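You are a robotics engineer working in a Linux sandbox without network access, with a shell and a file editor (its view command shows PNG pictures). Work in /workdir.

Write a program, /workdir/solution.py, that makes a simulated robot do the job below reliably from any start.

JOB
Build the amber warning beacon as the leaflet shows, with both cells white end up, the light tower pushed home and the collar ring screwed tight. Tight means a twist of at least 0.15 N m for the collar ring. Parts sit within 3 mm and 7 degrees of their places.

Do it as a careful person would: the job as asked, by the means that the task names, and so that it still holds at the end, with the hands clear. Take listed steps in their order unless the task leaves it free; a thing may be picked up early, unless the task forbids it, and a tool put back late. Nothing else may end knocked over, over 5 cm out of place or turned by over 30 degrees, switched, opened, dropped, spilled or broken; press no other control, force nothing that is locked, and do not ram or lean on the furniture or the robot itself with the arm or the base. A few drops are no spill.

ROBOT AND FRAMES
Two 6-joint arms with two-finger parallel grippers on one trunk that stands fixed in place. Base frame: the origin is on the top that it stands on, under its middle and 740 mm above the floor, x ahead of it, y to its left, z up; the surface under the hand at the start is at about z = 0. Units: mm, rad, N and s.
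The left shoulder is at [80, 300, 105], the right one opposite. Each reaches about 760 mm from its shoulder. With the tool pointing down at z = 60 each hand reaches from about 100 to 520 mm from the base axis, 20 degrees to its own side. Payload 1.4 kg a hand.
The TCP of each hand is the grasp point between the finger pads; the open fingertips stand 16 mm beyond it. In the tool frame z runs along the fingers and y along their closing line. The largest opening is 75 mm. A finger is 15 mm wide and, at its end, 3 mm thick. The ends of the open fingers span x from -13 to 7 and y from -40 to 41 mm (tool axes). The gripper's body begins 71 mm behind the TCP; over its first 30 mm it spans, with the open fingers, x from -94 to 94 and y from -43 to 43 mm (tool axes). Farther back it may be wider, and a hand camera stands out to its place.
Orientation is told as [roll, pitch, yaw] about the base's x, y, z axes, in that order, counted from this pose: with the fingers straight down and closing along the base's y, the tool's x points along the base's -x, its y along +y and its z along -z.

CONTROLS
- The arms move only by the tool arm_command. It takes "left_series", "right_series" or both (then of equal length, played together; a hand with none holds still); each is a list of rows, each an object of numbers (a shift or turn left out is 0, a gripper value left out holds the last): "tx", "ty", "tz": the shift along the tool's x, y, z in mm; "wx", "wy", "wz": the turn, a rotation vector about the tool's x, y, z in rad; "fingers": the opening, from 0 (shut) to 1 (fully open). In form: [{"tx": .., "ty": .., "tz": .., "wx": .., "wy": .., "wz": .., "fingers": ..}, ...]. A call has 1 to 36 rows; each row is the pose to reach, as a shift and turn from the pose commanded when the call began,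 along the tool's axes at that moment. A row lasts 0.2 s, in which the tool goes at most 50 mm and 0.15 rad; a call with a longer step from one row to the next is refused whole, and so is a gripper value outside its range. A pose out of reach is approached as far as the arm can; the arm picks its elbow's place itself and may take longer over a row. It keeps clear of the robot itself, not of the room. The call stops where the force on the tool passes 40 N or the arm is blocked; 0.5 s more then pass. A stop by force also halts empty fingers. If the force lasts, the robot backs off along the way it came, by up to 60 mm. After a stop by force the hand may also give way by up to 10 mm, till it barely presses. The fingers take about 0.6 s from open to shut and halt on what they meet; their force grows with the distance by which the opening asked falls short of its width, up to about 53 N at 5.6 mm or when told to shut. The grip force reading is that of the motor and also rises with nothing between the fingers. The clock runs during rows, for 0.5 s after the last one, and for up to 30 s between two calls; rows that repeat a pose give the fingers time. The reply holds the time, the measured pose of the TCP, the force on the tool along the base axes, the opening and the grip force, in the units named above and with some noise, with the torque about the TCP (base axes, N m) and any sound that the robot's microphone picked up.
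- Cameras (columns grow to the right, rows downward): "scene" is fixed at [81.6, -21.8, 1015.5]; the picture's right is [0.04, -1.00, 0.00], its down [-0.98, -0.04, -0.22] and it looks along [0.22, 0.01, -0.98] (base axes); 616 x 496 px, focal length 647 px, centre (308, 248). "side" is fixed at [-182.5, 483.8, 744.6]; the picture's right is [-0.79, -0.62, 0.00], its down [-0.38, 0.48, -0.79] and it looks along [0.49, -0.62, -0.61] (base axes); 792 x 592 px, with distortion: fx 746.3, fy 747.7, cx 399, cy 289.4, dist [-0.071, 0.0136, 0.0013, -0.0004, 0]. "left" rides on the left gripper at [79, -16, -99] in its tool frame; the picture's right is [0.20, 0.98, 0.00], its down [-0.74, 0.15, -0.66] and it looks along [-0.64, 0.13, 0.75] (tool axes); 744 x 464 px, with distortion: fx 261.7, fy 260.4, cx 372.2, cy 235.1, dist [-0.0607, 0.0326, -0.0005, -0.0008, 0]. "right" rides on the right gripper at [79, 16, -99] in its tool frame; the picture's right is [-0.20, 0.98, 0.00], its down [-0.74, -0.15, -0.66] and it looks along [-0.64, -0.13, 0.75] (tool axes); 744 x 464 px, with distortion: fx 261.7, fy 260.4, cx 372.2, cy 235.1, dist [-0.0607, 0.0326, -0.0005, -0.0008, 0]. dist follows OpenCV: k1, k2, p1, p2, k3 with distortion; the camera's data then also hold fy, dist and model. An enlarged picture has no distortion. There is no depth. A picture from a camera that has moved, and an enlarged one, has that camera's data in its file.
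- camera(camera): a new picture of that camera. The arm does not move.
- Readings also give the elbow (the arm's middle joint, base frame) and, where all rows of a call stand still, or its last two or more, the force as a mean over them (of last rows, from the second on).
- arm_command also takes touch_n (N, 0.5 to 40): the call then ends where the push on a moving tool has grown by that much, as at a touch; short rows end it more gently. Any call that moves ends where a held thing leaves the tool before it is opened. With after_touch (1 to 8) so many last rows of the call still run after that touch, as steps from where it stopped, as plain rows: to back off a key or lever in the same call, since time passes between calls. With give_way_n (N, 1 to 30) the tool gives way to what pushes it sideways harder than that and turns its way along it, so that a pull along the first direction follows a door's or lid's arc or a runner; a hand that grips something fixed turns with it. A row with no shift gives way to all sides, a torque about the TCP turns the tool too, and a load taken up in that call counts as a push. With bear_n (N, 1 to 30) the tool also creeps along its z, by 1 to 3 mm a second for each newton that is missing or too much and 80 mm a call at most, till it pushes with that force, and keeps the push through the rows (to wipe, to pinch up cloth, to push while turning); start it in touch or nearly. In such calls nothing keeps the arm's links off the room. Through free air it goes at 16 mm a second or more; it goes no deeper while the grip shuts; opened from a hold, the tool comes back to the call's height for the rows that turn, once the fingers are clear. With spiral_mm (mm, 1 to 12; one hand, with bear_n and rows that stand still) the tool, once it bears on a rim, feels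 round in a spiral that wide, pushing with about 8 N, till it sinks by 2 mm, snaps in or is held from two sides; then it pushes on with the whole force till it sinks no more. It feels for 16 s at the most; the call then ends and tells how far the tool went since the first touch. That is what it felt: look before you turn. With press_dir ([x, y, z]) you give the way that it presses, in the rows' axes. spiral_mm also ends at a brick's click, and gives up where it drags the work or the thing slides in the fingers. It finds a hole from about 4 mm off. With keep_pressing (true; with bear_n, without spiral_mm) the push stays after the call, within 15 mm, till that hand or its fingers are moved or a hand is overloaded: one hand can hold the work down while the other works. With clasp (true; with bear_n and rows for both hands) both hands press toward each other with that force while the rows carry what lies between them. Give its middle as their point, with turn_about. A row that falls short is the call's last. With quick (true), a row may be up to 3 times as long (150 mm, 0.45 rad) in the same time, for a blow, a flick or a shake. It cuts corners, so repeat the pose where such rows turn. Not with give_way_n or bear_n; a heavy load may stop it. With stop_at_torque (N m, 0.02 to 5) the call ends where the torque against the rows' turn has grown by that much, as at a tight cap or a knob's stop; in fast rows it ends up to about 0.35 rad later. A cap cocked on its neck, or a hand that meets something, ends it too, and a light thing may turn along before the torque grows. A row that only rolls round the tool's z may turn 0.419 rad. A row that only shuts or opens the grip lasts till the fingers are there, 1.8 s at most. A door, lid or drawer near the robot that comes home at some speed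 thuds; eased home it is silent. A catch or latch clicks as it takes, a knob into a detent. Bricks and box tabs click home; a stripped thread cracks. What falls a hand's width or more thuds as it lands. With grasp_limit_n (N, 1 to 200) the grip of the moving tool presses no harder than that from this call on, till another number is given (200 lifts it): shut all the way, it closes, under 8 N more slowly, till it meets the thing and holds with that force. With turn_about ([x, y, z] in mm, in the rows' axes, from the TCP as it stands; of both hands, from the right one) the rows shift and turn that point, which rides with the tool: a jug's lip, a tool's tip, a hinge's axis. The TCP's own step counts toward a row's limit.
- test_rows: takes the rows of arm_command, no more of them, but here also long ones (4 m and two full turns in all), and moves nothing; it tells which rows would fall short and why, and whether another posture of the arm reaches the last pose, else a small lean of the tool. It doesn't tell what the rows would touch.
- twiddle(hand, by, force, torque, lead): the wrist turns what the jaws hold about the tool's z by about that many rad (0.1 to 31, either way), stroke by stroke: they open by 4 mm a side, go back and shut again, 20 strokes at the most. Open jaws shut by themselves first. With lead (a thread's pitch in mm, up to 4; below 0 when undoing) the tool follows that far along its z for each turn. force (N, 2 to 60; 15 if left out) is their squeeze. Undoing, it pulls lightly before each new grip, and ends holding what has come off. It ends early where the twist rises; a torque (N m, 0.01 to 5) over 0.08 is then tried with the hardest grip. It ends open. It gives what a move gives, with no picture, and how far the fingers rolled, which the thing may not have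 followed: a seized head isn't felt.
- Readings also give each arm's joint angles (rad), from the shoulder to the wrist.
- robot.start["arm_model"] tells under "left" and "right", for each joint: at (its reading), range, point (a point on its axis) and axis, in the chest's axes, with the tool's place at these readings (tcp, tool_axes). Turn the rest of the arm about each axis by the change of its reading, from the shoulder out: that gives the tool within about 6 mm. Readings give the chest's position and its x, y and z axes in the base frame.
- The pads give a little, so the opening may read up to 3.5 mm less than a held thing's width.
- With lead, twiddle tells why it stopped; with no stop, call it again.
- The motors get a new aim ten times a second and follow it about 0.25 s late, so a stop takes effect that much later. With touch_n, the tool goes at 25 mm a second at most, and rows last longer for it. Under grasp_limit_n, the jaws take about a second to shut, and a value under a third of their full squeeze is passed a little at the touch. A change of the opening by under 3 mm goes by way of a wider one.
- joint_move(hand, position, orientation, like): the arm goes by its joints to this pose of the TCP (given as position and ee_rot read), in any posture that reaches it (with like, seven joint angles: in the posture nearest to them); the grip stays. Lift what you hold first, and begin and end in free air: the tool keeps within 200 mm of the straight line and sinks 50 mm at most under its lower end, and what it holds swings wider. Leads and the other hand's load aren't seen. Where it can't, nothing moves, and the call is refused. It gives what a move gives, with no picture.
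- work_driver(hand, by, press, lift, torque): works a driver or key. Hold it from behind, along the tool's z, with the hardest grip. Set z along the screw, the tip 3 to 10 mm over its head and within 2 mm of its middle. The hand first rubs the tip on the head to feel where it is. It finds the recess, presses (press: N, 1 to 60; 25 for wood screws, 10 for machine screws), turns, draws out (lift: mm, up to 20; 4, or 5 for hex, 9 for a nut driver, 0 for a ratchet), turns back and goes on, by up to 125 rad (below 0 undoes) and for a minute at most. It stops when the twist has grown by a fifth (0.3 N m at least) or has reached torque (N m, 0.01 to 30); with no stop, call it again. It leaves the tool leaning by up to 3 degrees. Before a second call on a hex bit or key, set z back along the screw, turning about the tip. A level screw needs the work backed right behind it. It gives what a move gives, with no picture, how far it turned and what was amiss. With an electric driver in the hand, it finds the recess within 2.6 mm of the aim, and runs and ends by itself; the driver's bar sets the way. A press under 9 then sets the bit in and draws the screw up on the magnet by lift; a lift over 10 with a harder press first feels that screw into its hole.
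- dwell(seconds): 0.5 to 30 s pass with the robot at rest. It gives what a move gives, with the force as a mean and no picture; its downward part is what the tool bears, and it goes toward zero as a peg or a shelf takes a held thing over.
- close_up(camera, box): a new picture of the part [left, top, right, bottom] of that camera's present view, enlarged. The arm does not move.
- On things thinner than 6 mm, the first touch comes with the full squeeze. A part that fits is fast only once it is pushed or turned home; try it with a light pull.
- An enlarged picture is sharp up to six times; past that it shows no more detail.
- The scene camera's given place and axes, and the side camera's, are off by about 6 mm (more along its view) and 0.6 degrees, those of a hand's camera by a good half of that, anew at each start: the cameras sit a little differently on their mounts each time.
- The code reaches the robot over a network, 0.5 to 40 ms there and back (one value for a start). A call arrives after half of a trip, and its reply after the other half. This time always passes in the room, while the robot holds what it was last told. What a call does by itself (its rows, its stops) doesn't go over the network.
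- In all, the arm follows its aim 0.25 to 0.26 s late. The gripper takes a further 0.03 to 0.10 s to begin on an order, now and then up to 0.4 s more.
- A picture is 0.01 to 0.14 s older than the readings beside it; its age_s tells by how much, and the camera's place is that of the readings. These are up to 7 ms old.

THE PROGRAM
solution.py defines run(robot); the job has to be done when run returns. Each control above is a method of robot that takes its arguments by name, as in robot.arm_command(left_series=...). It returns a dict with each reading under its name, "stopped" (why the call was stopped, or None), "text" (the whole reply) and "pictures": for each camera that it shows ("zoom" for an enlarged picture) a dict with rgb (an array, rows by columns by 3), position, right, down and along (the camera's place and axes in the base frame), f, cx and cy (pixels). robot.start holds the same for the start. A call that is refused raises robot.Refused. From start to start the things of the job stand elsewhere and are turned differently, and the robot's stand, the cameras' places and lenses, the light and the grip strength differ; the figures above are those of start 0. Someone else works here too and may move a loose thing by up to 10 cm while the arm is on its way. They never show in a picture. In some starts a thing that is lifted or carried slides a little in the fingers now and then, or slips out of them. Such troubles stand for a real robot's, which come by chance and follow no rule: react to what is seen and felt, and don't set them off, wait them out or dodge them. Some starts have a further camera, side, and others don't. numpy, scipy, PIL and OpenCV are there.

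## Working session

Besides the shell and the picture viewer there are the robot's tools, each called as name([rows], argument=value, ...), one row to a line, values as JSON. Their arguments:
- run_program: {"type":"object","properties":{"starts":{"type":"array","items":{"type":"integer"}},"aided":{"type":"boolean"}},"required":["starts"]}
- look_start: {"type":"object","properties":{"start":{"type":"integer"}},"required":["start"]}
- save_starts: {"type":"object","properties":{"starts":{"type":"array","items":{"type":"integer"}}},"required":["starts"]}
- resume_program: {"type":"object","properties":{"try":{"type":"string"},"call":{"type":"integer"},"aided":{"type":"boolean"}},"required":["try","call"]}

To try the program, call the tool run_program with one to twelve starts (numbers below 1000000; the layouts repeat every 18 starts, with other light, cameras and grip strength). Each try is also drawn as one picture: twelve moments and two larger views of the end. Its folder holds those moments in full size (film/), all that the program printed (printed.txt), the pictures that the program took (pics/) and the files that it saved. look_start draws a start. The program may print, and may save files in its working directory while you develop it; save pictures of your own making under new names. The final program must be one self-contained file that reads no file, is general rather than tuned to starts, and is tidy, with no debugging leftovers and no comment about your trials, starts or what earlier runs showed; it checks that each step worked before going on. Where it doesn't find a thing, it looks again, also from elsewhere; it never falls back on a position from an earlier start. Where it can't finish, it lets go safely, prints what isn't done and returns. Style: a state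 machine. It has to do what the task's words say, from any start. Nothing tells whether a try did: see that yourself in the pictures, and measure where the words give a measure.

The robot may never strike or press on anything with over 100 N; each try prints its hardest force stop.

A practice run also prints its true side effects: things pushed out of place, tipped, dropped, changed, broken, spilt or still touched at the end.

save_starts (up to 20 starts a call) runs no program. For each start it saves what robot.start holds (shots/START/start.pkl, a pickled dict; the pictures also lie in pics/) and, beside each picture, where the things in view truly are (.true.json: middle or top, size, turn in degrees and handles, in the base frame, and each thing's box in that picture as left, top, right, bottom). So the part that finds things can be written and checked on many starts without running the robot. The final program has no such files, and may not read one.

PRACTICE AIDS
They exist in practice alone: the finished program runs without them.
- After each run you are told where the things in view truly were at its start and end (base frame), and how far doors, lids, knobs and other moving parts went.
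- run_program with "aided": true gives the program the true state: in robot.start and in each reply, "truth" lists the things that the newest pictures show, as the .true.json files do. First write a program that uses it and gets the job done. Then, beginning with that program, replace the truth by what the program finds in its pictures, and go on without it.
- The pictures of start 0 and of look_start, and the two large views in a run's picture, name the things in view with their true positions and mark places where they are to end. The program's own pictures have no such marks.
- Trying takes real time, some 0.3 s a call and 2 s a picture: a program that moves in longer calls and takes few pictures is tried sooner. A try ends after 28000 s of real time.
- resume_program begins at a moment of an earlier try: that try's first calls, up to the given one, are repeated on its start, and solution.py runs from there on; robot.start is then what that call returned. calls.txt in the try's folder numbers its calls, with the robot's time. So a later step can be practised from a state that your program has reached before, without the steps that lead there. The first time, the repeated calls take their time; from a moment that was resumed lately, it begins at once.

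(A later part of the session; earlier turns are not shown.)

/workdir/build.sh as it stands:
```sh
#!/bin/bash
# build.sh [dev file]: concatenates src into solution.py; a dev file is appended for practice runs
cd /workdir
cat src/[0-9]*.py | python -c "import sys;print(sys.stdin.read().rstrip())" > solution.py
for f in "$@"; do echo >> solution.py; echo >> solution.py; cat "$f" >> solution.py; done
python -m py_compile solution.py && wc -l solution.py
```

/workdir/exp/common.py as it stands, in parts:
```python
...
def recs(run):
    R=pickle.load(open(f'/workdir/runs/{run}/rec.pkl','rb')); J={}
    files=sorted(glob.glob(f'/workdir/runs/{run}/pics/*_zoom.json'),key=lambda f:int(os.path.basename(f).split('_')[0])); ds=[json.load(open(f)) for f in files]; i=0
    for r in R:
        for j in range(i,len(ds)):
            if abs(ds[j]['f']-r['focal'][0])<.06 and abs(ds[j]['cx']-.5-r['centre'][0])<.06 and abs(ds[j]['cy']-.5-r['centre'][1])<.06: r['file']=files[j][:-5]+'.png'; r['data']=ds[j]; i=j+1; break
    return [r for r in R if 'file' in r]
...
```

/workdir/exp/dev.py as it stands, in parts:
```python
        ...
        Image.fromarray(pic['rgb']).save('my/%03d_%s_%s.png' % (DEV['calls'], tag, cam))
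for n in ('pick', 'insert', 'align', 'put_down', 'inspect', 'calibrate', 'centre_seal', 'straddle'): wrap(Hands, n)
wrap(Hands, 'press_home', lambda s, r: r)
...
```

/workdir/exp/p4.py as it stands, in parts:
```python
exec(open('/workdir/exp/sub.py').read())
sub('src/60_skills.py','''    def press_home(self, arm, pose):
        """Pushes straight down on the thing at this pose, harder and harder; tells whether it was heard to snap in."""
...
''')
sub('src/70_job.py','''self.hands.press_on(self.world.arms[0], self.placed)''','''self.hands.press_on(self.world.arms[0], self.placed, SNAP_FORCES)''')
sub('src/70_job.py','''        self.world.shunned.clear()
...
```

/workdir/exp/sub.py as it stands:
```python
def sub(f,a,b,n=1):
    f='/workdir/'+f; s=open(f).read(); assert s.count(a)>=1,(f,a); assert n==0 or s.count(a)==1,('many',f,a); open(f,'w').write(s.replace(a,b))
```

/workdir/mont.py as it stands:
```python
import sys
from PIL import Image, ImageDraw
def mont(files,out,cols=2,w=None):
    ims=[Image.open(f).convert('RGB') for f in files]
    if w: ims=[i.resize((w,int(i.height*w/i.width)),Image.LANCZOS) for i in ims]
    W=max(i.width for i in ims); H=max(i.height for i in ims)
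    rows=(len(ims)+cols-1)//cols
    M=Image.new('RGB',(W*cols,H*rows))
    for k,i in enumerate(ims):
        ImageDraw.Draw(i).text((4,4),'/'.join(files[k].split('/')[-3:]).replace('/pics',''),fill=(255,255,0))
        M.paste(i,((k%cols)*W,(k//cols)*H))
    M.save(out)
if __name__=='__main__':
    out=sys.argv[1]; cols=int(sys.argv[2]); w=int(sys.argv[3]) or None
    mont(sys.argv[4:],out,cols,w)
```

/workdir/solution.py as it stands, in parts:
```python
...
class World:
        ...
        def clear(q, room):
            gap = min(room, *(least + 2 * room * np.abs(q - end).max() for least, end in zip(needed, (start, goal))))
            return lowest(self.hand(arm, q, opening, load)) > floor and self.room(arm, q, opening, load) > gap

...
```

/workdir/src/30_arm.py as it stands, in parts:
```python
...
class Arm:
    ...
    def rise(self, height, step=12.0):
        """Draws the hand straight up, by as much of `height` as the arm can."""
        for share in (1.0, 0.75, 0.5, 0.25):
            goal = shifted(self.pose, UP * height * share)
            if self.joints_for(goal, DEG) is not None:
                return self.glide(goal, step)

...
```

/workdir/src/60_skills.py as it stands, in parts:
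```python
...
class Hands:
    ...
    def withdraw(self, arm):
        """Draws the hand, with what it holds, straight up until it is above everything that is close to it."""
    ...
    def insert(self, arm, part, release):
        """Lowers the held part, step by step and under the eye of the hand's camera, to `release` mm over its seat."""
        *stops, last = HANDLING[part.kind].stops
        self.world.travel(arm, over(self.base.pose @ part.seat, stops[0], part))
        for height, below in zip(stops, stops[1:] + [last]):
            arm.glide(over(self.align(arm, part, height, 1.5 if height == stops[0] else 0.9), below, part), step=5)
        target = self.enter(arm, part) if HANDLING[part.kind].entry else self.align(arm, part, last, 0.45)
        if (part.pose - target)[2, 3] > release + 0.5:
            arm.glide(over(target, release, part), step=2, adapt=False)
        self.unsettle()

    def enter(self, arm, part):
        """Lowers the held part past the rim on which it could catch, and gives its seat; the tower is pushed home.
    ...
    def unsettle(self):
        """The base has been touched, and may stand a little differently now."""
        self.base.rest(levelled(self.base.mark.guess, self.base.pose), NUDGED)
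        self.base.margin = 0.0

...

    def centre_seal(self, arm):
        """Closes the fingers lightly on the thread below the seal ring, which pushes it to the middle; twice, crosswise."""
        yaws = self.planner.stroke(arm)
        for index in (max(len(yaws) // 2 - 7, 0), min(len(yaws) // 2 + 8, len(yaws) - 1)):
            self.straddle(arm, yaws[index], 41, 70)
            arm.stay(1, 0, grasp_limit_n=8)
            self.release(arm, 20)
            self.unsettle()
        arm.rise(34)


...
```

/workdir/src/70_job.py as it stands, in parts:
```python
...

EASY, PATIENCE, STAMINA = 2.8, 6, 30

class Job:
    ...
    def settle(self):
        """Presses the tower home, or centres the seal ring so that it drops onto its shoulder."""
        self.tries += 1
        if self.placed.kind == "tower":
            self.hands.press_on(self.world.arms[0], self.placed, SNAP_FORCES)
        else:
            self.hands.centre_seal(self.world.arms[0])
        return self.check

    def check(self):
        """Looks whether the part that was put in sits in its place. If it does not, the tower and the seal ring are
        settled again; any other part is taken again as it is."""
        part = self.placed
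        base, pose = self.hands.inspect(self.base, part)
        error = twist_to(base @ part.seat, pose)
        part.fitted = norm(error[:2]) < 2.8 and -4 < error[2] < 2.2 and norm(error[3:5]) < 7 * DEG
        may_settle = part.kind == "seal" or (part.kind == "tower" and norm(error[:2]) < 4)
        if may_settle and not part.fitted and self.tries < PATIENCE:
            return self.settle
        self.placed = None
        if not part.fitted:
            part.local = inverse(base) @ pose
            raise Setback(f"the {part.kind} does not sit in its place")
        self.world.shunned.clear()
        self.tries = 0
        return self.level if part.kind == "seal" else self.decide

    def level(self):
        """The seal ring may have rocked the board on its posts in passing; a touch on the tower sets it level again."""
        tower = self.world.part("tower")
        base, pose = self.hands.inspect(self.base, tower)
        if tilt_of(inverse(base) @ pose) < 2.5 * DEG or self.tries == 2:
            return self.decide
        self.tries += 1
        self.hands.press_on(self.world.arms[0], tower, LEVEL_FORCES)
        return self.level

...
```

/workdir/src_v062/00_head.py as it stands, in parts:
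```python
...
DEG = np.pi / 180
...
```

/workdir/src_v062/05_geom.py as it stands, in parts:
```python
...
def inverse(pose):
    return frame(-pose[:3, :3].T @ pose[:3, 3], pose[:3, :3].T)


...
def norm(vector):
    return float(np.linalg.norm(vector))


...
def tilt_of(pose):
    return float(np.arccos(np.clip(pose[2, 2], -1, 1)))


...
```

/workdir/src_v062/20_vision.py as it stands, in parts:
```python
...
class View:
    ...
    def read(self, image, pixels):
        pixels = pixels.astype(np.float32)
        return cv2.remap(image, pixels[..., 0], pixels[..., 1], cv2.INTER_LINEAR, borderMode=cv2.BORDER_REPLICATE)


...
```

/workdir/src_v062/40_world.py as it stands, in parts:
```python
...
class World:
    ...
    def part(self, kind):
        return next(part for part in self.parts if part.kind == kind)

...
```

```bash
cd /workdir && for r in runs/0{42,43,46,58,62}_start*; do awk -v R=$r '/== CHECK lens/{f=1} f&&/look lens/{printf "%s %s %s %s tilt %s\n", R, $1, $6, $(NF-5) $(NF-4), $NF; f=0}' $r/log.txt; done | sort -k6 -n -r | head -14; echo; for r in runs/0{58,62}_start*; do awk -v R=$r '/== LEVEL/{f=1} f&&/look tower/{printf "%s %s q %s tilt %s\n", R, $1, $6, $NF; f=0}' $r/log.txt; done
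```

```text
runs/062_start195 [365 0.86 -211.49.2] tilt 4.6
runs/043_start167 [330 0.88 -269.849.5] tilt 3.9
runs/062_start201 [405 0.85 -165.749.6] tilt 3.4
runs/058_start191 [477 0.72 -45.649.7] tilt 3.2
runs/046_start179 [314 0.88 -118.449.6] tilt 3.2
runs/062_start203 [377 0.86 -270.449.9] tilt 3.1
runs/062_start194 [403 0.79 -61.149.2] tilt 3.1
runs/062_start202 [433 0.92 50.] tilt 1.8
runs/058_start184 [301 0.90 -376.850.3] tilt 1.8
runs/058_start186 [423 0.91 -285.650.6] tilt 1.6
runs/062_start204 [372 0.91 -270.249.6] tilt 1.5
runs/062_start197 [326 0.88 -80.349.7] tilt 1.5
runs/046_start172 [350 0.93 -420.449.9] tilt 1.5
runs/043_start161 [344 0.83 -27.849.7] tilt 1.5

runs/062_start194 [340 q 0.74 tilt 4.6
runs/062_start194 [351 q 0.74 tilt 3.6
runs/062_start194 [362 q 0.75 tilt 1.9
runs/062_start195 [311 q 0.76 tilt 3.4
runs/062_start195 [322 q 0.74 tilt 2.3
runs/062_start195 [333 q 0.76 tilt 1.2
runs/062_start196 [418 q 0.86 tilt 0.1
runs/062_start197 [282 q 0.86 tilt 0.5
runs/062_start198 [380 q 0.81 tilt 4.8
runs/062_start198 [391 q 0.81 tilt 3.6
runs/062_start198 [402 q 0.81 tilt 2.7
runs/062_start199 [324 q 0.83 tilt 4.3
runs/062_start199 [335 q 0.82 tilt 3.9
runs/062_start199 [346 q 0.82 tilt 2.6
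runs/062_start201 [355 q 0.90 tilt 4.6
runs/062_start201 [366 q 0.89 tilt 3.1
runs/062_start201 [377 q 0.86 tilt 2.0
runs/062_start202 [376 q 0.62 tilt 0.8
runs/062_start202 [387 q 0.89 tilt 3.9
runs/062_start202 [398 q 0.91 tilt 2.4
runs/062_start203 [334 q 0.81 tilt 0.7
runs/062_start204 [303 q 0.94 tilt 0.6
runs/062_start205 [335 q 0.81 tilt 1.3
```

```bash
cd /workdir && cat src/40_world.py src/45_survey.py
```

```text
# ---------------------------------------------------------------- the table and what stands on it

ROUGH = np.array([12.0, 12.0, 0.3, 0.004, 0.004, 1.5])
NUDGED = np.array([1.5, 1.5, 0.3, 0.004, 0.004, 0.04])
TRAVEL_HEIGHTS, AMPLE_ROOM, SCANT_ROOM = (50, 85, 110, 135, 170), 20.0, 9.0
FOOT_PLATE = Box((-48, -102, 0), (28, 102, 8))


class Obstacle:
    """Something to keep away from; `margin` allows for how roughly its place is known."""

    def __init__(self, solids, pose=np.eye(4), margin=0.0):
        self.shape, self.pose, self.margin, self.parent = Shape([], solids), pose, margin, None


class Part:
    """A thing of the job. It rests somewhere (`mark`), or it rides at `local` on a hand or on the base."""

    def __init__(self, kind):
        self.kind, self.shape = kind, SHAPES[kind]
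        self.seat, self.fitted, self.disturbed = None, False, False
        self.rest(frame(-1000 * UP), ROUGH)
        self.lost = True

    def rest(self, pose, spread):
        self.mark, self.parent, self.local, self.margin, self.lost = Landmark(pose, spread), None, None, spread[0], False

    def ride(self, parent, pose):
        self.mark, self.parent, self.local, self.margin = None, parent, inverse(parent.pose) @ pose, 0.0

    @property
    def rough(self):
        """Whether it has not been seen from close by since it was found."""
        return self.margin >= ROUGH[0]

    @property
    def middle(self):
        return middle_of(self.shape, self.pose)

    @property
    def pose(self):
        return self.mark.pose if self.parent is None else self.parent.pose @ self.local

    @property
    def points(self):
        return apply(self.pose, self.shape.cloud)

    @property
    def postures(self):
        return POSTURES[self.kind] + FALLEN.get(self.kind, []) * self.disturbed

    @property
    def quarters(self):
        return quarters_of(self.pose)

    @property
    def level(self):
        """Its pose if it did not lean."""
        lean = tilt_of(self.pose) - self.quarters * np.pi / 2
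        return nudged(self.pose, np.r_[0, 0, 0, lean * unit(np.cross(self.pose[:3, 2], UP))])

    @property
    def on_boss(self):
        """Whether it is the seal ring as it comes, round the boss of its holder."""
        return self.kind == "seal" and self.parent is None and self.pose[2, 3] > HOLDER_TOP + 4


class World:
    """Knows what is where, and finds clear ways for the arms."""

    def __init__(self, arms):
        self.arms, self.obstacles, self.shunned = arms, [], []
        self.parts = [Part(kind) for kind in ("base", "cell", "cell", "board", "tower", "seal", "lens", "collar", "holder")]
        self.base, self.holder = self.parts[0], self.parts[-1]
        arms[0].idle = arms[0].lookout(0, 170)
        self.parked = {arm: arm.outline(arm.idle) for arm in arms}
        self.fixtures = [Obstacle([Tube(52, 0, 45), Tube(42, 0, 110), Tube(25, 0, 600)])]
        self.fixtures += [Obstacle([PEDESTAL, FOOT_PLATE], frame(arm.foot * [1, 1, 0])) for arm in arms]

    def part(self, kind):
        return next(part for part in self.parts if part.kind == kind)

    def figure(self, part):
        """The shape by which a part is recognised, with all that has been fitted to it."""
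        riders = [other for other in self.parts if other.parent is part and other.fitted]
        edges = [Moved(edge, rider.local) for rider in riders for edge in rider.shape.edges]
        solids = [Moved(solid, rider.local) for rider in riders for solid in rider.shape.solids]
        return Shape(part.shape.edges + edges, part.shape.solids + solids, part.shape.period * (1 + (len(riders) == 1)))

    def around(self, part, place):
        """The other parts that are close to the vertical through a place."""
        return [other for other in self.parts
                if other is not part and np.linalg.norm((other.points - place)[:, :2], axis=1).min() < 85]

    def top(self, part):
        """The height of a part with all that rides on it."""
        return max(other.points[:, 2].max() for other in self.parts if carried_by(other, [part]))

    def hand(self, arm, q, opening, load=None):
        """The hand at these joint angles as spheres, with what it carries: a (shape, pose in the tool frame)."""
        rows = hand_spheres(round(opening), arm.side)
        if load:
            cloud = apply(load[1], load[0].cloud)
            rows = np.vstack([rows, np.c_[cloud, np.zeros(len(cloud))]])
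        return np.c_[apply(arm.pose_at(q), rows[:, :3]), rows[:, 3]]

    def room(self, arm, q, opening, load=None, skip=()):
        """The least gap between the arm at these joint angles and anything but the table and the parts in `skip`.
        One arm works at a time; the other waits in its idle posture."""
        hand, links = self.hand(arm, q, opening, load), arm.link_spheres(q)
        body = np.vstack([hand, links])
        gaps = [arm.own_gap(q, opening) - 12, arm.own_gap(q + arm.errors[:6], opening) - 6, lowest(links) - 15]
        skip = [*skip, arm]
        for thing in self.fixtures + self.obstacles + self.parts:
            if not carried_by(thing, skip):
                spheres = hand if thing in self.fixtures[1:] else body
                gaps.append(gap_to(spheres, thing.shape, thing.pose) - thing.margin)
        for other in self.arms:
            if other is not arm:
                gaps.append(sphere_gap(body[body[:, 3] > 0], self.parked[other]) - 25)
        return min(gaps)

    def raised(self, arm, q, opening, load, height):
        """The posture with the hand lifted until all of it is `height` above the table."""
        low, high = np.minimum(arm.limits[:, 0] + 0.06, q), np.maximum(arm.limits[:, 1] - 0.06, q)
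        for _ in range(30):
            if lowest(self.hand(arm, q, opening, load)) >= height:
                break
            higher = arm.solve(shifted(arm.chain(q)[0], 9 * UP))
            q = np.clip(q - [0, 0.025, 0, 0, 0, 0] if higher is None else higher, low, high)
        return q

    def ways(self, arm, goal, opening, load):
        """Lists of postures that lead to `goal`, each with the room that it should leave: over the top of the parts
        at first, then by ever wider detours."""
        start, chance = arm.joints, np.random.default_rng(0)
        if norm(arm.pose_at(goal)[:3, 3] - arm.pose[:3, 3]) < 60:
            yield [goal], AMPLE_ROOM
        heights = TRAVEL_HEIGHTS if load else TRAVEL_HEIGHTS[1:] + TRAVEL_HEIGHTS[:1]
        ends = [[self.raised(arm, q, opening, load, height) for q in (start, goal)] for height in heights]
        for room, (height, (a, b)) in itertools.product((AMPLE_ROOM, SCANT_ROOM), zip(heights, ends)):
            count = int(np.abs(b - a).max() / 0.35) + 2
            yield [self.raised(arm, q, opening, load, height) for q in np.linspace(a, b, count)] + [goal], room
        ends.append([start, goal])
        for spread in np.linspace(0.1, 1.0, 400):
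            a, b, height = chance.choice(ends)[0], chance.choice(ends)[1], chance.choice(TRAVEL_HEIGHTS[:2])
            detour = chance.normal(0, spread * np.array([0.3, 0.4, 0.5, 0.6, 0.5, 0.5]))
            vias = [np.clip(a + share * (b - a) + detour, *(arm.limits + [0.1, -0.1]).T)
                    for share in np.sort(chance.random(chance.integers(1, 3)))]
            if all(arm.solve(arm.chain(q)[0]) is not None and abs(q[4]) < 1.2 for q in vias):
                yield [a] + [self.raised(arm, q, opening, load, height) for q in vias] + [b, goal], SCANT_ROOM

    def route(self, arm, goal, opening):
        """Postures that lead to `goal` with room to spare."""
        start, load = arm.joints, arm.held and (arm.held.shape, arm.held.local)
        opening = max(opening, arm.opening)
        needed = [self.room(arm, q, opening, load) - 2 for q in (start, goal)]
        floor = min(AMPLE_ROOM, *(lowest(self.hand(arm, q, opening, load)) - 2 for q in (start, goal)))

        def clear(q, room):
            gap = min(room, *(least + 2 * room * np.abs(q - end).max() for least, end in zip(needed, (start, goal))))
            return lowest(self.hand(arm, q, opening, load)) > floor and self.room(arm, q, opening, load) > gap

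        for waypoints, room in self.ways(arm, goal, opening, load):
            legs = zip([start] + waypoints, waypoints)
            steps = np.vstack([np.linspace(a, b, int(np.abs(b - a).max() / 0.04) + 2)[1:] for a, b in legs])
            if all(clear(q, room) for offset in (4, 0, 2, 6, 1, 3, 5, 7) for q in steps[offset::8]):
                return waypoints
        self.shunned += [(arm, goal)] * 3
        raise Setback(f"no clear way for the {arm.side} arm")

    def travel(self, arm, goal, fingers=None):
        """Takes an arm to a pose, or to joint angles."""
        q = goal if goal.ndim == 1 else arm.joints_for(goal)
        if q is None:
            raise Setback(f"a pose is out of the {arm.side} arm's reach")
        for other in self.arms:
            if other is not arm and np.abs(other.joints - other.idle).max() > 0.1:
                self.travel(other, other.idle)
        waypoints = self.route(arm, q, fingers or 0)
        kept = [b for a, b in zip([arm.joints] + waypoints, waypoints) if np.abs(b - a).max() > 1e-6]
        arm.sweep(kept or [q], fingers)

    def park(self):
        """Lets each arm wait as far to its own side as there is room for."""
        for arm, side in zip(self.arms[::-1], (1, -1)):
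            postures = [arm.lookout(side * swing, 170) for swing in (30, 22, 15, 8)]
            idle = next((q for q in postures if self.room(arm, q, FULL_OPENING) > 15), arm.idle)
            if arm.side == "left":
                self.travel(arm, idle)
            arm.idle, self.parked[arm] = idle, arm.outline(idle)


def middle_of(shape, pose):
    """The point on the table under the middle of a thing."""
    return apply(pose, UP * (shape.cloud[:, 2].min() + shape.cloud[:, 2].max()) / 2) * [1, 1, 0]


def carried_by(thing, others):
    """Whether a thing is one of the others, or rides on one of them."""
    return thing in others or (getattr(thing, "parent", None) is not None and carried_by(thing.parent, others))


def gap_to(spheres, shape, pose):
    return float((shape.distance(apply(inverse(pose), spheres[:, :3])) - spheres[:, 3]).min())


def sphere_gap(some, others):
    return float((np.linalg.norm(some[:, None, :3] - others[:, :3], axis=-1) - some[:, None, 3] - others[:, 3]).min())


def lowest(spheres):
    return float((spheres[:, 2] - spheres[:, 3]).min())


# ---------------------------------------------------------------- finding things on the table

TILE_SCALE, TILE_BORDER, PATCH = 1.8, 45.0, 48.0
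SURE, LIKELY = 0.33, 0.14
LOOKOUTS = ((50, 260), (0, 170), (95, 190), (-35, 190))
# Large things are sought first, so that less of the table is left to search for the small ones.
SEARCH_ORDER = {"seal": 25, "base": 30, "collar": 29, "lens": 25, "board": 18, "cell": 9, "tower": 11}
POLE = np.array([(-0.12 * z, 0, z, 50 if z < 120 else 30) for z in range(0, 500, 25)])
WORK_AREA = (GRID[..., 0] > 0) & (GRID[..., 0] < 580) & (GRID[..., 1] < 400)


def surfaces(view):
    """Marks the pixels that show the green mat, and those that show something pale. The brightest things in a
    fixed camera's view are white, which tells its colour cast."""
    logs = np.log(cv2.GaussianBlur(view.rgb, (0, 0), 0.7) + 4)
    darkest = logs.min(-1)
    logs -= np.median(logs[darkest >= np.percentile(darkest, 96)], 0)
    green, blue, light = logs @ [-0.75, 1, -0.25], logs @ [0, -1, 1], logs.mean(-1)
    likely = (green >= np.percentile(green, 88)) & (light >= np.percentile(light, 15))
    green, light = green / np.median(green[likely]), light - np.median(light[likely])
    mat = (green > 0.5) & (light > -0.8) & (blue < 0.15)
    return mat, ~mat & (light > -0.5) & (green > -0.3) & (np.ptp(logs, axis=-1) < 0.25)


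def shadow_of(view, spheres):
    """Marks the pixels that these spheres cover."""
    image = np.zeros(view.size[::-1], np.uint8)
    for centre, radius in zip(spheres[:, :3], spheres[:, 3]):
        if apply(inverse(view.pose), centre)[2] > 2 * radius:
            cv2.circle(image, view.project(centre).astype(int).tolist(), int(radius * view.scale(centre)) + 1, 1, -1)
    return image > 0


def on_grid(view, mask):
    """A mask of pixels as it falls on the table's grid."""
    pixels = view.project(GRID)
    return (view.read(mask.astype(np.float32), pixels) > 0.5) & view.holds(pixels, 1)


def block(*sides):
    return np.ones([int(side / CELL) | 1 for side in sides], bool)


def covered_by(view, part, spare):
    """Marks the cells that a part covers in a view, with `spare` mm around them."""
    image = np.zeros(view.size[::-1], np.uint8)
    points = np.vstack([part.points, part.points * [1, 1, 0]])
    cv2.fillConvexPoly(image, cv2.convexHull(view.project(points).astype(np.int32)), 1)
    return ndimage.binary_dilation(on_grid(view, image), block(2 * spare, 2 * spare))


def patches(marked):
    """The middles of the squares of the work area in which cells are marked."""
    marked = ndimage.binary_fill_holes(ndimage.binary_opening(marked, np.ones((2, 2)))) & WORK_AREA
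    squares = np.unique(np.floor(GRID[marked] / PATCH), axis=0)
    return (squares + [0.5, 0.5, 0]) * PATCH


def tiles(view, places):
    """Boxes in a view whose enlarged pictures show all of these places, each with the places that it serves."""
    pixels, scales = view.project(places + 15 * UP), np.array([view.scale(place) for place in places])
    waiting = view.holds(pixels) & (scales > TILE_SCALE / 6)
    while waiting.any():
        scale = np.median(scales[waiting])
        size, border = view.size * np.clip(scale / TILE_SCALE, 1 / 5.9, 1), TILE_BORDER * scale
        corners = np.array(list(itertools.product(*pixels[waiting].T))) - border
        offsets = pixels - corners[:, None]
        served = ((offsets > border - 1) & (offsets < np.maximum(size - border, border + 1))).all(-1) & waiting
        served = served[served.sum(1).argmax()]
        corner = np.clip((pixels[served].min(0) + pixels[served].max(0) - size) / 2, 0, view.size - size)
        yield [*corner, *(corner + size)], places[served]
        waiting &= ~served


def posed(shape, posture, place, yaw):
    """The pose of a thing that rests in a posture with its middle over a place."""
    return upright(place, yaw) @ shifted(posture, -middle_of(shape, posture))


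def detect(view, shape, posture, places, radius, step=30 * DEG):
    """The best fits of a thing in one posture within `radius` of these places, as (merit, pose)."""
    period = 2 * np.pi if quarters_of(posture) == 1 else shape.period
    yaws, spread, found = np.arange(0, max(period, step / 2), step), ROUGH * [0.3, 0.3, 3, 1, 1, 0.2], []
    for place in places:
        tries = [peak for yaw in yaws for peak in search(view, shape, posed(shape, posture, place, yaw), radius, 2.0)]
        found += sorted(tries, key=first, reverse=True)[:3]
    for score, pose in sorted(found, key=first, reverse=True)[:10]:
        if score > 0.25:
            result = fit(view, shape, fit(view, shape, pose, spread, 2.5).pose, spread, 1.2)
            yield result.quality * search(view, shape, result.pose, 0, 1.1)[0][0], levelled(pose, result.pose)


def levelled(resting, seen):
    """A resting pose, shifted and turned on the level to where a thing was seen."""
    return nudged(resting, twist_to(resting, seen) * [1, 1, 0, 0, 0, 1])


class Chart:
    """What the fixed cameras have shown of each cell of the table: bare mat, something pale, or anything else."""

    def __init__(self, arms):
        self.arms = arms
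        self.bare, self.pale, self.seen, self.explained = np.zeros((4, *GRID.shape[:2]), bool)

    def enter(self, view):
        """Enters a camera's whole view; gives the cells that the robot does not hide in it, and the bare ones."""
        feet = [[*arm.foot[:2], z, 50] for arm in self.arms for z in (30, 70, 110)]
        robot = np.vstack([POLE, feet, *(arm.outline(arm.joints) + [0, 0, 0, 16] for arm in self.arms)])
        clear = on_grid(view, ~shadow_of(view, robot))
        for arm in self.arms:
            clear &= FOOT_PLATE.distance(GRID - arm.foot * [1, 1, 0]) > 16
        bare, pale = (on_grid(view, mask) & clear for mask in surfaces(view))
        self.bare, self.pale, self.seen = self.bare | bare, self.pale | pale, self.seen | clear
        return clear, bare

    def beyond(self):
        """Marks the cells behind the line along which the mat ends in pale paper or wall."""
        x, y = GRID[:, 0, 0], GRID[0, :, 1]
        bare = ndimage.binary_opening(self.bare, block(8, 8))

        def share(mask, start, length):
            return np.mean([np.roll(mask, -k, 0) for k in range(int(start / CELL), int((start + length) / CELL))], 0)

        ends = (share(bare, -12, 12) > 0.6) & (share(bare, 0, 90) == 0) & (share(self.pale, 0, 20) > 0.3)
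        ends &= ((x > 300) & (x < x[-1] - 90))[:, None]
        known = ends.any(0) | bare[x > x[-1] - 110].any(0)
        known &= ndimage.uniform_filter1d(known.astype(float), 15) > 0.4
        if not known.any():
            return GRID[..., 0] > np.max(x[bare.any(1)], initial=400)
        limits = np.where(ends.any(0), x[ends.argmax(0)], x[-1] - 90)[known]
        limits = ndimage.median_filter(limits, 41, mode="nearest")
        sides = np.clip(np.searchsorted(y[known], y) + [[-1], [0]], 0, len(limits) - 1)
        return GRID[..., 0] >= ndimage.minimum_filter1d(limits[sides].min(0), 7)

    def wall(self):
        """How far to the right the mat is seen to reach."""
        bare = ndimage.binary_opening(self.bare & (GRID[..., 0] < 480), block(20, 20))
        return np.percentile(GRID[0, bare.argmax(1)[bare.any(1)], 1], 25) if bare.any() else -440.0

    def clutter(self):
        """Marks the cells that are covered by something other than the things of the job."""
        return ndimage.binary_opening(self.seen & ~self.bare & ~self.explained & self.table(), block(12, 12))

    def table(self):
        return ~self.beyond() & (GRID[..., 1] > self.wall() + 20) & (GRID[..., 0] > 0)


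class Survey:
    """Finds things anywhere on the table, and charts what else is there."""

    def __init__(self, link, world):
        self.link, self.world, self.chart = link, world, Chart(world.arms)
        self.cameras = [camera for camera in ("scene", "side") if camera in link.reply["pictures"]]
        self.refuted, self.finds, self.views = [], [], []

    def locate(self):
        """Looks for the lost things with the arm in one posture after another, until all are found. The first
        round uses the camera overhead, the second one the others."""
        arm, self.finds, self.views = self.world.arms[0], [], []
        open_cells = WORK_AREA.copy()
        for number, lookout in enumerate([None, *LOOKOUTS, *LOOKOUTS]):
            if lookout and not self.go(arm, arm.lookout(*lookout)):
                continue
            late = number > len(LOOKOUTS)
            for camera in self.cameras:
                wide = View(self.link.camera(camera))
                clear, bare = self.chart.enter(wide)
                self.views.append(wide)
                if camera == "scene":
                    open_cells &= ~bare
                if (camera == "scene") != late:
                    self.scan(camera, wide, clear & ~bare, thorough=late)
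            if late:
                self.scan(arm.side, View(self.link.camera(arm.side), arm.camera), open_cells, thorough=True)
            self.fence()
            if number and not self.lost():
                return
        self.assign(LIKELY)
        self.fence()

    def lost(self):
        return [part for part in self.world.parts if part.lost and part is not self.world.holder]

    def known(self):
        return [part for part in self.world.parts if not part.lost and not carried_by(part, self.lost())]

    def go(self, arm, q):
        load = arm.held and (arm.held.shape, arm.held.local)
        if self.world.room(arm, q, arm.opening, load) < 10:
            return False
        self.world.travel(arm, q)
        return True

    def scan(self, camera, wide, marked, thorough):
        """Searches the marked cells in enlarged pictures of one camera."""
        marked = marked & self.chart.table()

        def unexplained():
            known = [part for part in self.known() if not thorough and part is not self.world.holder]
            return patches(marked & ~np.any([covered_by(wide, part, 6) for part in known] or [False], 0))

        if not self.lost():
            return
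        zooms = [(View(self.link.close_up(camera, box), wide.pose), places) for box, places in tiles(wide, unexplained())]
        for kind in SEARCH_ORDER:
            sought = [part for part in self.lost() if part.kind == kind]
            for posture in max((part.postures for part in sought), key=len, default=[]):
                if any(part.lost for part in sought):
                    left, shape = unexplained().tolist(), self.world.figure(sought[0])
                    for view, places in zooms:
                        places = [place for place in places if place.tolist() in left]
                        self.finds += [(merit, kind, pose) for merit, pose in detect(view, shape, posture, places, 0.72 * PATCH)]
                    self.assign(SURE)

    def assign(self, least):
        """Takes the best finds for the lost things, unless something else is known to be there."""
        for merit, kind, pose in sorted(self.finds, key=first, reverse=True):
            part, place = next((part for part in self.lost() if part.kind == kind), None), middle_of(SHAPES[kind], pose)
            taken = [(other.middle, max(SEARCH_ORDER[kind], SEARCH_ORDER[other.kind]) + 14 * (other.kind == kind))
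                     for other in self.world.parts if other.mark and not other.lost and other is not self.world.holder]
            taken += [(spot, 20) for refuted_kind, spot in self.refuted if refuted_kind == kind]
            if part and merit >= least and all(norm(place - spot) > gap for spot, gap in taken):
                part.rest(pose, ROUGH)

    def find_holder(self, seal):
        """Finds the holder under the seal ring, with the camera of the hand that is over it."""
        arm, holder = min(self.world.arms, key=lambda arm: norm(arm.pose[:3, 3] - seal.middle)), self.world.holder
        view = View(self.link.camera(arm.side), arm.camera, [arm.fingers, (seal.shape, seal.pose)])
        merit, pose = max(detect(view, holder.shape, frame(), [seal.middle], 6, 3 * DEG), key=first, default=(0, None))
        if merit > SURE:
            holder.rest(pose, ROUGH * [1, 1, 1, 1, 1, 0.04])
            self.fence()

    def fence(self):
        """Tells the world what to keep away from: the leaflets, the wall, and other things on the table."""
        for view, part in itertools.product(self.views, self.known()):
            self.chart.explained |= covered_by(view, part, 14)
        self.world.obstacles = [Obstacle([Relief(self.chart.beyond(), 270, 22 * DEG)], margin=8),
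                                Obstacle([Box((-900, -2000, 0), (1500, self.chart.wall(), 1500))], margin=15),
                                Obstacle([Relief(self.chart.clutter(), 75 if self.lost() else 50)], margin=4)]
```

```bash
cd /workdir && sl(){ awk -F'[][ ]' -v A=$2 -v B=$3 '$2>=A && $2<=B' runs/062_start$1/log.txt | cut -c1-170; }; sl 198 160 212 | grep -v "arm r .* 0.[01]  $"; ls runs/062_start198/my | awk -F_ '$1>=165 && $1<=205' | tr '\n' ' '
```

```text
[160 301s] look board q 0.99 n 135 moved [-3.44  0.26  0.28] [ 0.1 -0.1  0.3] sd [1.9 1.8 1.5] -> [423.3 120.    0.4] yaw 159.1 tilt 0.2
[165 305s] look board q 0.99 n 122 moved [-1.2   0.39  0.49] [ 0.1 -0.   0.2] sd [1.6 1.6 1.5] -> [423.4 119.6   0.6] yaw 159.2 tilt 0.1
[172 311s] look board q 0.99 n 133 moved [-0.67  0.14 -0.7 ] [-0.1 -0.   0. ] sd [1.5 1.5 1.5] -> [423.3 119.5  -0.6] yaw 159.0 tilt 0.1
[172 311s] !! SETBACK fetch the fingers are not round the board | surround:2003 < pick:2007 < g:2648 < carry_out:2451
[172 311s] == RECOVER board
[173 312s] STATE 173 fetch
[173 312s] == FETCH board
[173 312s] DIRECT board
[173 312s] direct => (np.float64(1.9), ('right', [3, -35], 'skew 0', 0, False)) cpu 1.0
[173 312s] PICK right board 
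[175 316s] look board q 1.00 n 135 moved [ 1.87 -1.45  0.71] [ 0.1 -0.1 -0.1] sd [1.5 1.5 1.5] -> [425.6 118.    0.8] yaw 158.9 tilt 0.2
[180 319s] look board q 1.00 n 135 moved [-0.08 -0.31 -0.53] [-0.  -0.  -0.1] sd [1.5 1.5 1.5] -> [424.1 118.8  -0.4] yaw 158.9 tilt 0.1
[187 326s] look board q 0.98 n 121 moved [-1.2   0.29  0.02] [-0.   0.1  0.2] sd [1.5 1.5 1.4] -> [422.9 119.5   0.1] yaw 159.2 tilt 0.1
[189 330s]    arm r 1 {'grasp_limit_n': 20} F [-2.2, -2.3, 0.5] T [0.04, -0.04, 0.0] w 16.6 16.0  
[190 332s]    arm r 3  F [0.4, 0.3, -0.7] T [0.03, -0.02, 0.01] w 16.6 15.9  
[191 332s] look board q 0.81 n 87 moved [-0.01  0.43 -0.41] [-0.3 -0.5  0.2] sd [1.1 2.3 2.5] -> [422.2 119.1  15.3] yaw 159.3 tilt 1.0
[191 332s] STATE 191 fit
[191 332s] == FIT board
[191 332s] INSERT right board 0
[192 336s]    arm r 16  F [0.9, 0.0, 0.2] T [-0.03, 0.01, -0.03] w 16.6 16.2  
[192 336s] ALIGN right board 20 1.5
[193 336s] look base q 0.81 n 254 moved [ 0.92 -0.04  0.31] [0.2 0.2 0.3] sd [1.7 1.8 1.5] -> [ 340.6 -165.2    0.3] yaw -4.1 tilt 0.3
[193 336s] look board q 0.43 n 47 moved [-0.09  0.03  0.05] [0.4 0.1 0.5] sd [0.6 2.5 2.5] -> [ 340.4 -165.6   86.6] yaw 176.1 tilt 0.2
[193 336s] look board q 0.44 n 49 moved [-0.19 -0.56  0.2 ] [-0.2  0.   0.4] sd [4. 4. 4.] -> [ 340.2 -166.2   86.8] yaw 176.4 tilt 0.2
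[194 336s] look base q 0.83 n 262 moved [0.34 0.05 0.3 ] [0.2 0.1 0.1] sd [5.2 5.2 1.8] -> [ 340.3 -165.2    0.3] yaw -4.0 tilt 0.2
[194 336s] look board q 0.39 n 43 moved [-0.26 -0.33  0.23] [0.6 0.3 0.6] sd [5.  5.6 2.7] -> [ 339.8 -166.    86.7] yaw 176.2 tilt 0.2
[194 336s] look board q 0.39 n 43 moved [-0.09 -0.35  0.13] [-0.1  0.2  0.1] sd [4. 4. 4.] -> [ 339.7 -166.3   86.8] yaw 176.4 tilt 0.1
[194 336s] !! SETBACK fit the board is not where it was expected | must_see:1953 < target:2096 < target:2706 < align:2102
[194 336s] == RECOVER board
[194 336s] STATE 194 fit
[194 336s] == FIT board
[194 336s] INSERT right board 0
[195 344s]    arm r 2  F [0.0, 0.2, -1.1] T [0.02, 0.01, 0.02] w 16.6 16.0  
[195 344s] ALIGN right board 20 1.5
[196 344s] look base q 0.82 n 257 moved [ 0.01  0.32 -0.1 ] [ 0.1  0.1 -0.1] sd [1.5 1.5 1.5] -> [ 340.  -164.9   -0.1] yaw -4.2 tilt 0.2
[196 344s] look board q 0.44 n 48 moved [-0.15 -0.1   0.11] [0.5 0.2 0.4] sd [0.6 2.5 2.5] -> [ 339.2 -165.5   86. ] yaw 176.3 tilt 0.3
[196 344s] look board q 0.44 n 48 moved [-0.23 -0.68  0.25] [-0.3  0.1  0.5] sd [4. 4. 4.] -> [ 339.  -166.2   86.2] yaw 176.8 tilt 0.0
[197 344s] look base q 0.85 n 270 moved [-0.04  0.3  -0.21] [ 0.   0.1 -0. ] sd [5.2 5.2 1.8] -> [ 340.  -164.9   -0.2] yaw -4.1 tilt 0.2
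[197 344s] look board q 0.40 n 44 moved [-0.14 -0.12  0.11] [0.6 0.3 0.7] sd [5.  5.6 2.7] -> [ 339.2 -165.5   86. ] yaw 176.6 tilt 0.4
[197 344s] look board q 0.41 n 45 moved [-0.02 -0.06  0.02] [-0.  0. -0.] sd [4. 4. 4.] -> [ 339.2 -165.6   86. ] yaw 176.6 tilt 0.4
[197 344s] !! SETBACK fit the board is not where it was expected | must_see:1953 < target:2096 < target:2706 < align:2102
[197 344s] == RECOVER board
[197 344s] == SET_ASIDE board
[197 344s] PUT_DOWN right 
[198 358s]    arm r 27  F [0.6, 0.2, 1.7] T [0.06, 0.04, 0.02] w 16.6 15.7  
[199 358s] look board q 0.93 n 101 moved [ 0.12 -0.24 -0.14] [ 0.  -0.1 -0.1] sd [1.8 1.8 2.5] -> [ 324.5 -238.7   26.3] yaw 45.2 tilt 0.4
[200 360s]    arm r 2  F [0.1, 0.2, 0.3] T [-0.02, 0.0, 0.01] w 16.6 15.8  
[201 361s]    arm r 3  F [0.6, 0.6, 1.7] T [-0.02, 0.02, -0.01] w 16.6 15.8  
[203 363s]    arm r 1 {'grasp_limit_n': 200} F [0.1, 0.4, -0.2] T [0.0, 0.01, -0.01] w 28.6 0.3  
[204 364s]    arm r 2  F [-1.5, -1.7, 0.0] T [0.0, 0.0, 0.0] w 28.6 0.2  
[205 364s] look board q 0.99 n 133 moved [ 0.99 -0.33  0.41] [-0.5  0.2  0.2] sd [3.7 3.5 1.5] -> [ 326.  -240.3    0.4] yaw 45.2 tilt 0.5
[205 364s] STATE 205 fetch
[205 364s] == FETCH board
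[205 364s] DIRECT board
[205 364s] direct => (np.float64(0.37), ('right', [3, 0], 'skew 0', 0, False)) cpu 0.8
[205 364s] PICK right board 
[207 369s] look board q 0.91 n 156 moved [ 0.03 -0.57 -0.17] [ 0.1  0.1 -0.1] sd [1.7 1.8 1.5] -> [ 325.9 -240.7   -0.1] yaw 45.0 tilt 0.2
[210 371s] look board q 0.92 n 144 moved [ 0.05 -0.38 -0.21] [ 0.1  0.1 -0.1] sd [1.5 1.5 1.5] -> [ 325.9 -240.9   -0.2] yaw 44.9 tilt 0.2
[212 373s] look board q 0.96 n 138 moved [ 0.16 -0.15 -0.08] [-0.   0.2  0. ] sd [1.5 1.5 1.5] -> [ 326.  -240.8   -0.1] yaw 45.0 tilt 0.2
165_board.jpg 172_board.jpg 175_board.jpg 180_board.jpg 187_board.jpg 191_board.jpg 193_base_board.jpg 194_base_board.jpg 196_base_board.jpg 197_base_board.jpg 199_board.jpg 205_board.jpg 
```

```bash
cd /workdir && M=runs/062_start198/my; python mont.py pics/m1.png 2 700 $M/172_board.jpg $M/191_board.jpg $M/193_base_board.jpg $M/196_base_board.jpg; sl(){ awk -F'[][ ]' -v A=$2 -v B=$3 '$2>=A && $2<=B' runs/062_start$1/log.txt | cut -c1-200; }; sl 198 164 172
```

```text
[164 305s]    arm r 2  F [2.0, 1.6, 0.5] T [-0.02, -0.01, 0.0] w 33.3 0.0  
[165 305s] look board q 0.99 n 122 moved [-1.2   0.39  0.49] [ 0.1 -0.   0.2] sd [1.6 1.6 1.5] -> [423.4 119.6   0.6] yaw 159.2 tilt 0.1
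[166 307s]    arm r 1  F [-1.0, -0.9, 0.1] T [-0.02, 0.02, 0.03] w 33.3 0.1  
[167 307s]    arm r 1  F [-0.7, -1.6, -0.3] T [0.03, -0.02, -0.02] w 33.3 0.1  
[168 308s]    arm r 1  F [1.6, 2.2, -0.3] T [-0.02, 0.02, -0.03] w 33.3 0.0  
[169 309s]    arm r 1  F [-0.6, -1.4, 0.0] T [-0.02, 0.02, 0.0] w 33.3 0.1  
[170 310s]    arm r 1  F [-0.4, -1.4, 0.3] T [-0.01, 0.03, 0.03] w 33.3 0.1  
[171 311s]    arm r 1  F [-1.9, -1.0, -1.0] T [-0.02, 0.03, 0.02] w 33.3 0.1  
[172 311s] look board q 0.99 n 133 moved [-0.67  0.14 -0.7 ] [-0.1 -0.   0. ] sd [1.5 1.5 1.5] -> [423.3 119.5  -0.6] yaw 159.0 tilt 0.1
[172 311s] !! SETBACK fetch the fingers are not round the board | surround:2003 < pick:2007 < g:2648 < carry_out:2451
[172 311s] == RECOVER board
```

View /workdir/pics/m1.png

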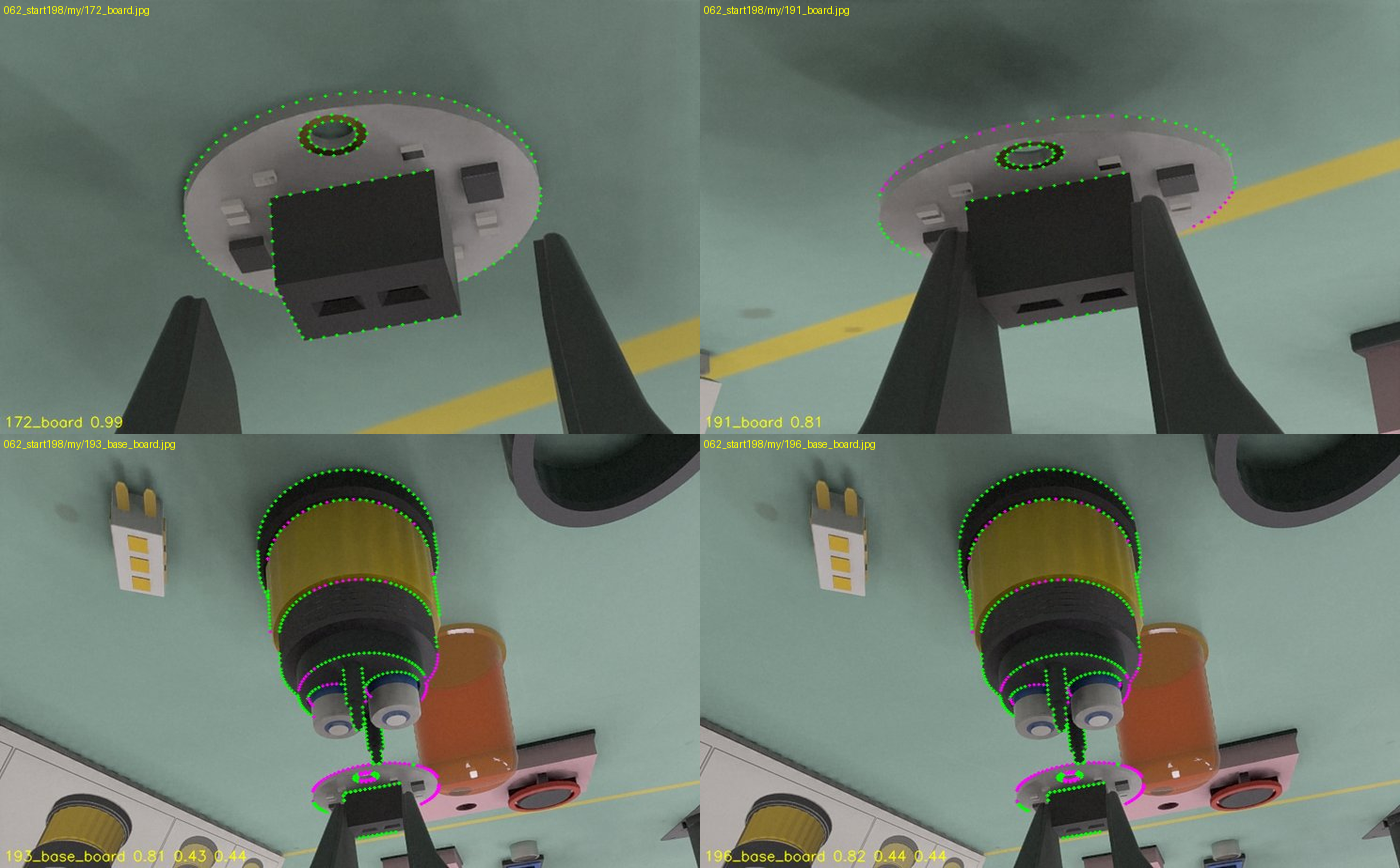

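```bash
cd /workdir && python - <<'E'
exec(open('exp/sub.py').read())
sub('src/60_skills.py','''    def centre_seal(self, arm):
        """Closes the fingers lightly on the thread below the seal ring, which pushes it to the middle; twice, crosswise."""''',
'''    def centre(self, arm):
        """Closes the fingers lightly on the thread, twice and crosswise. That pushes the seal ring, and the foot of
        the lens, to the middle, for they are just as wide.\"\"\"''')
sub('src/60_skills.py','''            self.unsettle()
        arm.rise(34)
''','''            self.unsettle()
        self.withdraw(arm)
''')
sub('src/70_job.py','''        """Presses the tower home, or centres the seal ring so that it drops onto its shoulder."""''',
'''        """Presses the tower home, or centres the seal ring or the lens so that it drops down round the neck."""''')
sub('src/70_job.py','self.hands.centre_seal(','self.hands.centre(')
sub('src/70_job.py','''        """Looks whether the part that was put in sits in its place. If it does not, the tower and the seal ring are
        settled again; any other part is taken again as it is."""''',
'''        """Looks whether the part that was put in sits in its place. If it does not, it is settled where that can
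        help, and else taken again as it is."""''')
sub('src/70_job.py','''        may_settle = part.kind == "seal" or (part.kind == "tower" and norm(error[:2]) < 4)
        if may_settle and not part.fitted and self.tries < PATIENCE:
            return self.settle
''','''        may_settle = part.kind == "seal" or (part.kind == "tower" and norm(error[:2]) < 4)
        cocked = part.kind == "lens" and norm(error[:2]) < 4 and norm(error[3:5]) > LEVEL
        if (may_settle and not part.fitted and self.tries < PATIENCE) or (cocked and self.tries < 3):
            return self.settle
''')
sub('src/70_job.py','tilt_of(inverse(base) @ pose) < 2.5 * DEG','tilt_of(inverse(base) @ pose) < LEVEL')
sub('src/70_job.py','EASY, PATIENCE, STAMINA = 2.8, 6, 30','EASY, PATIENCE, STAMINA, LEVEL = 2.8, 6, 30, 2.5 * DEG')
sub('exp/dev.py',"'centre_seal'","'centre'")
E
cat exp/r1.py; sed -n 90,140p exp/dev.py; ls runs/062_start195/state_*; grep -n "STATE" runs/062_start201/log.txt | tail -5
```

```text
RESUME='/workdir/runs/058_start187/state_184.pkl'
_undump=undump
def undump(p,l):
    J=_undump(p,l); J.setbacks.clear(); J.visits.clear(); J.sited=True; return J
wrap(Hands, 'unseat'); wrap(Planner, 'unseating', lambda s, r: showplan(r)); wrap(Hands, 'enter'); wrap(Planner, 'righting', lambda s, r: showplan(r)); wrap(Hands, 'press_on')
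def showplan(p): return p and (p.arm.side, np.round(p.grasp.family, 2).tolist(), 'skew %.0f' % (norm(twist_to(p.grasp.local, p.grasp.approach)[3:]) / DEG), p.release, p.spot is not None and ps(p.spot))
wrap(Planner, 'direct', lambda s, r: (round(r[0], 2), showplan(r[1]))); wrap(Planner, 'staged', lambda s, r: showplan(r)); wrap(Planner, 'site', lambda s, r: showplan(r))
wrap(Screwing, 'height', lambda s, r: '%.1f turned %.0f' % (r, s.turned / DEG)); wrap(Screwing, 'tighten', lambda s, r: r)
_turn = Screwing.turn
def turn(self, yaws, press):
    r = _turn(self, yaws, press); log('turn %.0f press %.0f lag %.3f twist %.3f z %.1f' % (yaws[-1] / DEG, press, r, self.twist(r), self.arm.pose[2, 3])); return r
Screwing.turn = turn
_scan = Survey.scan
def scan(self, camera, wide, marked, thorough):
    t0 = time.process_time(); before = self.lost(); _scan(self, camera, wide, marked, thorough)
    if before: log('scan', camera, 'cpu %.0f' % (time.process_time() - t0), 'found', [(p.kind, *p.middle[:2].round().astype(int).tolist(), max([round(float(f[0]), 2) for f in self.finds if f[1] == p.kind and norm(middle_of(p.shape, f[2]) - p.middle) < 5], default=0)) for p in before if not p.lost], 'lost', [p.kind for p in self.world.parts if p.lost])
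Survey.scan = scan
def state(name):
    f = getattr(Job, name)
    def g(self):
        if name in ('site', 'fetch', 'fit', 'screw', 'tighten', 'search', 'check', 'unseat', 'settle', 'right'): dump(self, name)
        log('==', name.upper(), self.due and self.due.kind)
        try: return f(self)
        except Setback as e: log('!! SETBACK', name, e, '|', ' < '.join('%s:%d' % (fr.name, fr.lineno) for fr in traceback.extract_tb(e.__traceback__)[::-1][:4])); raise
    g.__name__ = name; setattr(Job, name, g)
for n in ('search', 'measure', 'site', 'fetch', 'set_aside', 'fit', 'check', 'screw', 'tighten', 'recover', 'finish', 'settle', 'unseat', 'right', 'make_room', 'level'): state(n)
_target = Hands.target
def target(self, arm, part):
    t = _target(self, arm, part); e = twist_to(t, part.pose); ax = unit((part.pose[:3, 3] - arm.camera[:3, 3]) * [1, 1, 0])
    log('  off %s away %.2f side %.2f h %.2f' % (part.kind, e[:3] @ ax, e[:3] @ np.cross(UP, ax), e[2]), (e[3:] / DEG).round(1)); return t
Hands.target = target
Part.disturbed = False; Planner.cramped = set()
RESUME = None
def run(robot):
    try:
        if RESUME:
            job = undump(RESUME, Link(Counting(robot))); job.begin = job.decide
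            job.hands.link.reply = {**job.saved_reply, **job.hands.link.reply}
        else: job = Job(Counting(robot))
        job.run()
    except Exception: log(traceback.format_exc()); print(traceback.format_exc()[-600:])
    pickle.dump(DEV['rec'], open('rec.pkl', 'wb')); log('END cpu %.0f' % time.process_time())
runs/062_start195/state_107.pkl
runs/062_start195/state_109.pkl
runs/062_start195/state_121.pkl
runs/062_start195/state_137.pkl
runs/062_start195/state_139.pkl
runs/062_start195/state_150.pkl
runs/062_start195/state_162.pkl
runs/062_start195/state_164.pkl
runs/062_start195/state_173.pkl
runs/062_start195/state_185.pkl
runs/062_start195/state_209.pkl
runs/062_start195/state_224.pkl
runs/062_start195/state_244.pkl
runs/062_start195/state_246.pkl
runs/062_start195/state_267.pkl
runs/062_start195/state_280.pkl
runs/062_start195/state_290.pkl
runs/062_start195/state_307.pkl
runs/062_start195/state_333.pkl
runs/062_start195/state_344.pkl
runs/062_start195/state_363.pkl
runs/062_start195/state_365.pkl
runs/062_start195/state_381.pkl
runs/062_start195/state_400.pkl
runs/062_start195/state_434.pkl
runs/062_start195/state_436.pkl
runs/062_start195/state_44.pkl
runs/062_start195/state_455.pkl
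runs/062_start195/state_476.pkl
runs/062_start195/state_493.pkl
runs/062_start195/state_511.pkl
runs/062_start195/state_527.pkl
runs/062_start195/state_65.pkl
runs/062_start195/state_81.pkl
772:[467 661s] STATE 467 screw
804:[486 691s] STATE 486 screw
838:[507 721s] STATE 507 screw
868:[524 749s] STATE 524 screw
898:[543 778s] STATE 543 tighten
```

```bash
cd /workdir && cat > exp/r1.py <<'E'
RESUME='/workdir/runs/062_start195/state_363.pkl'
_undump=undump
def undump(p,l):
    J=_undump(p,l); J.setbacks.clear(); J.visits.clear(); J.sited=True; return J
E
./build.sh exp/dev.py exp/r1.py && python -c "import ast;ast.parse(open('solution.py').read())"
```

```text
2729 solution.py
```

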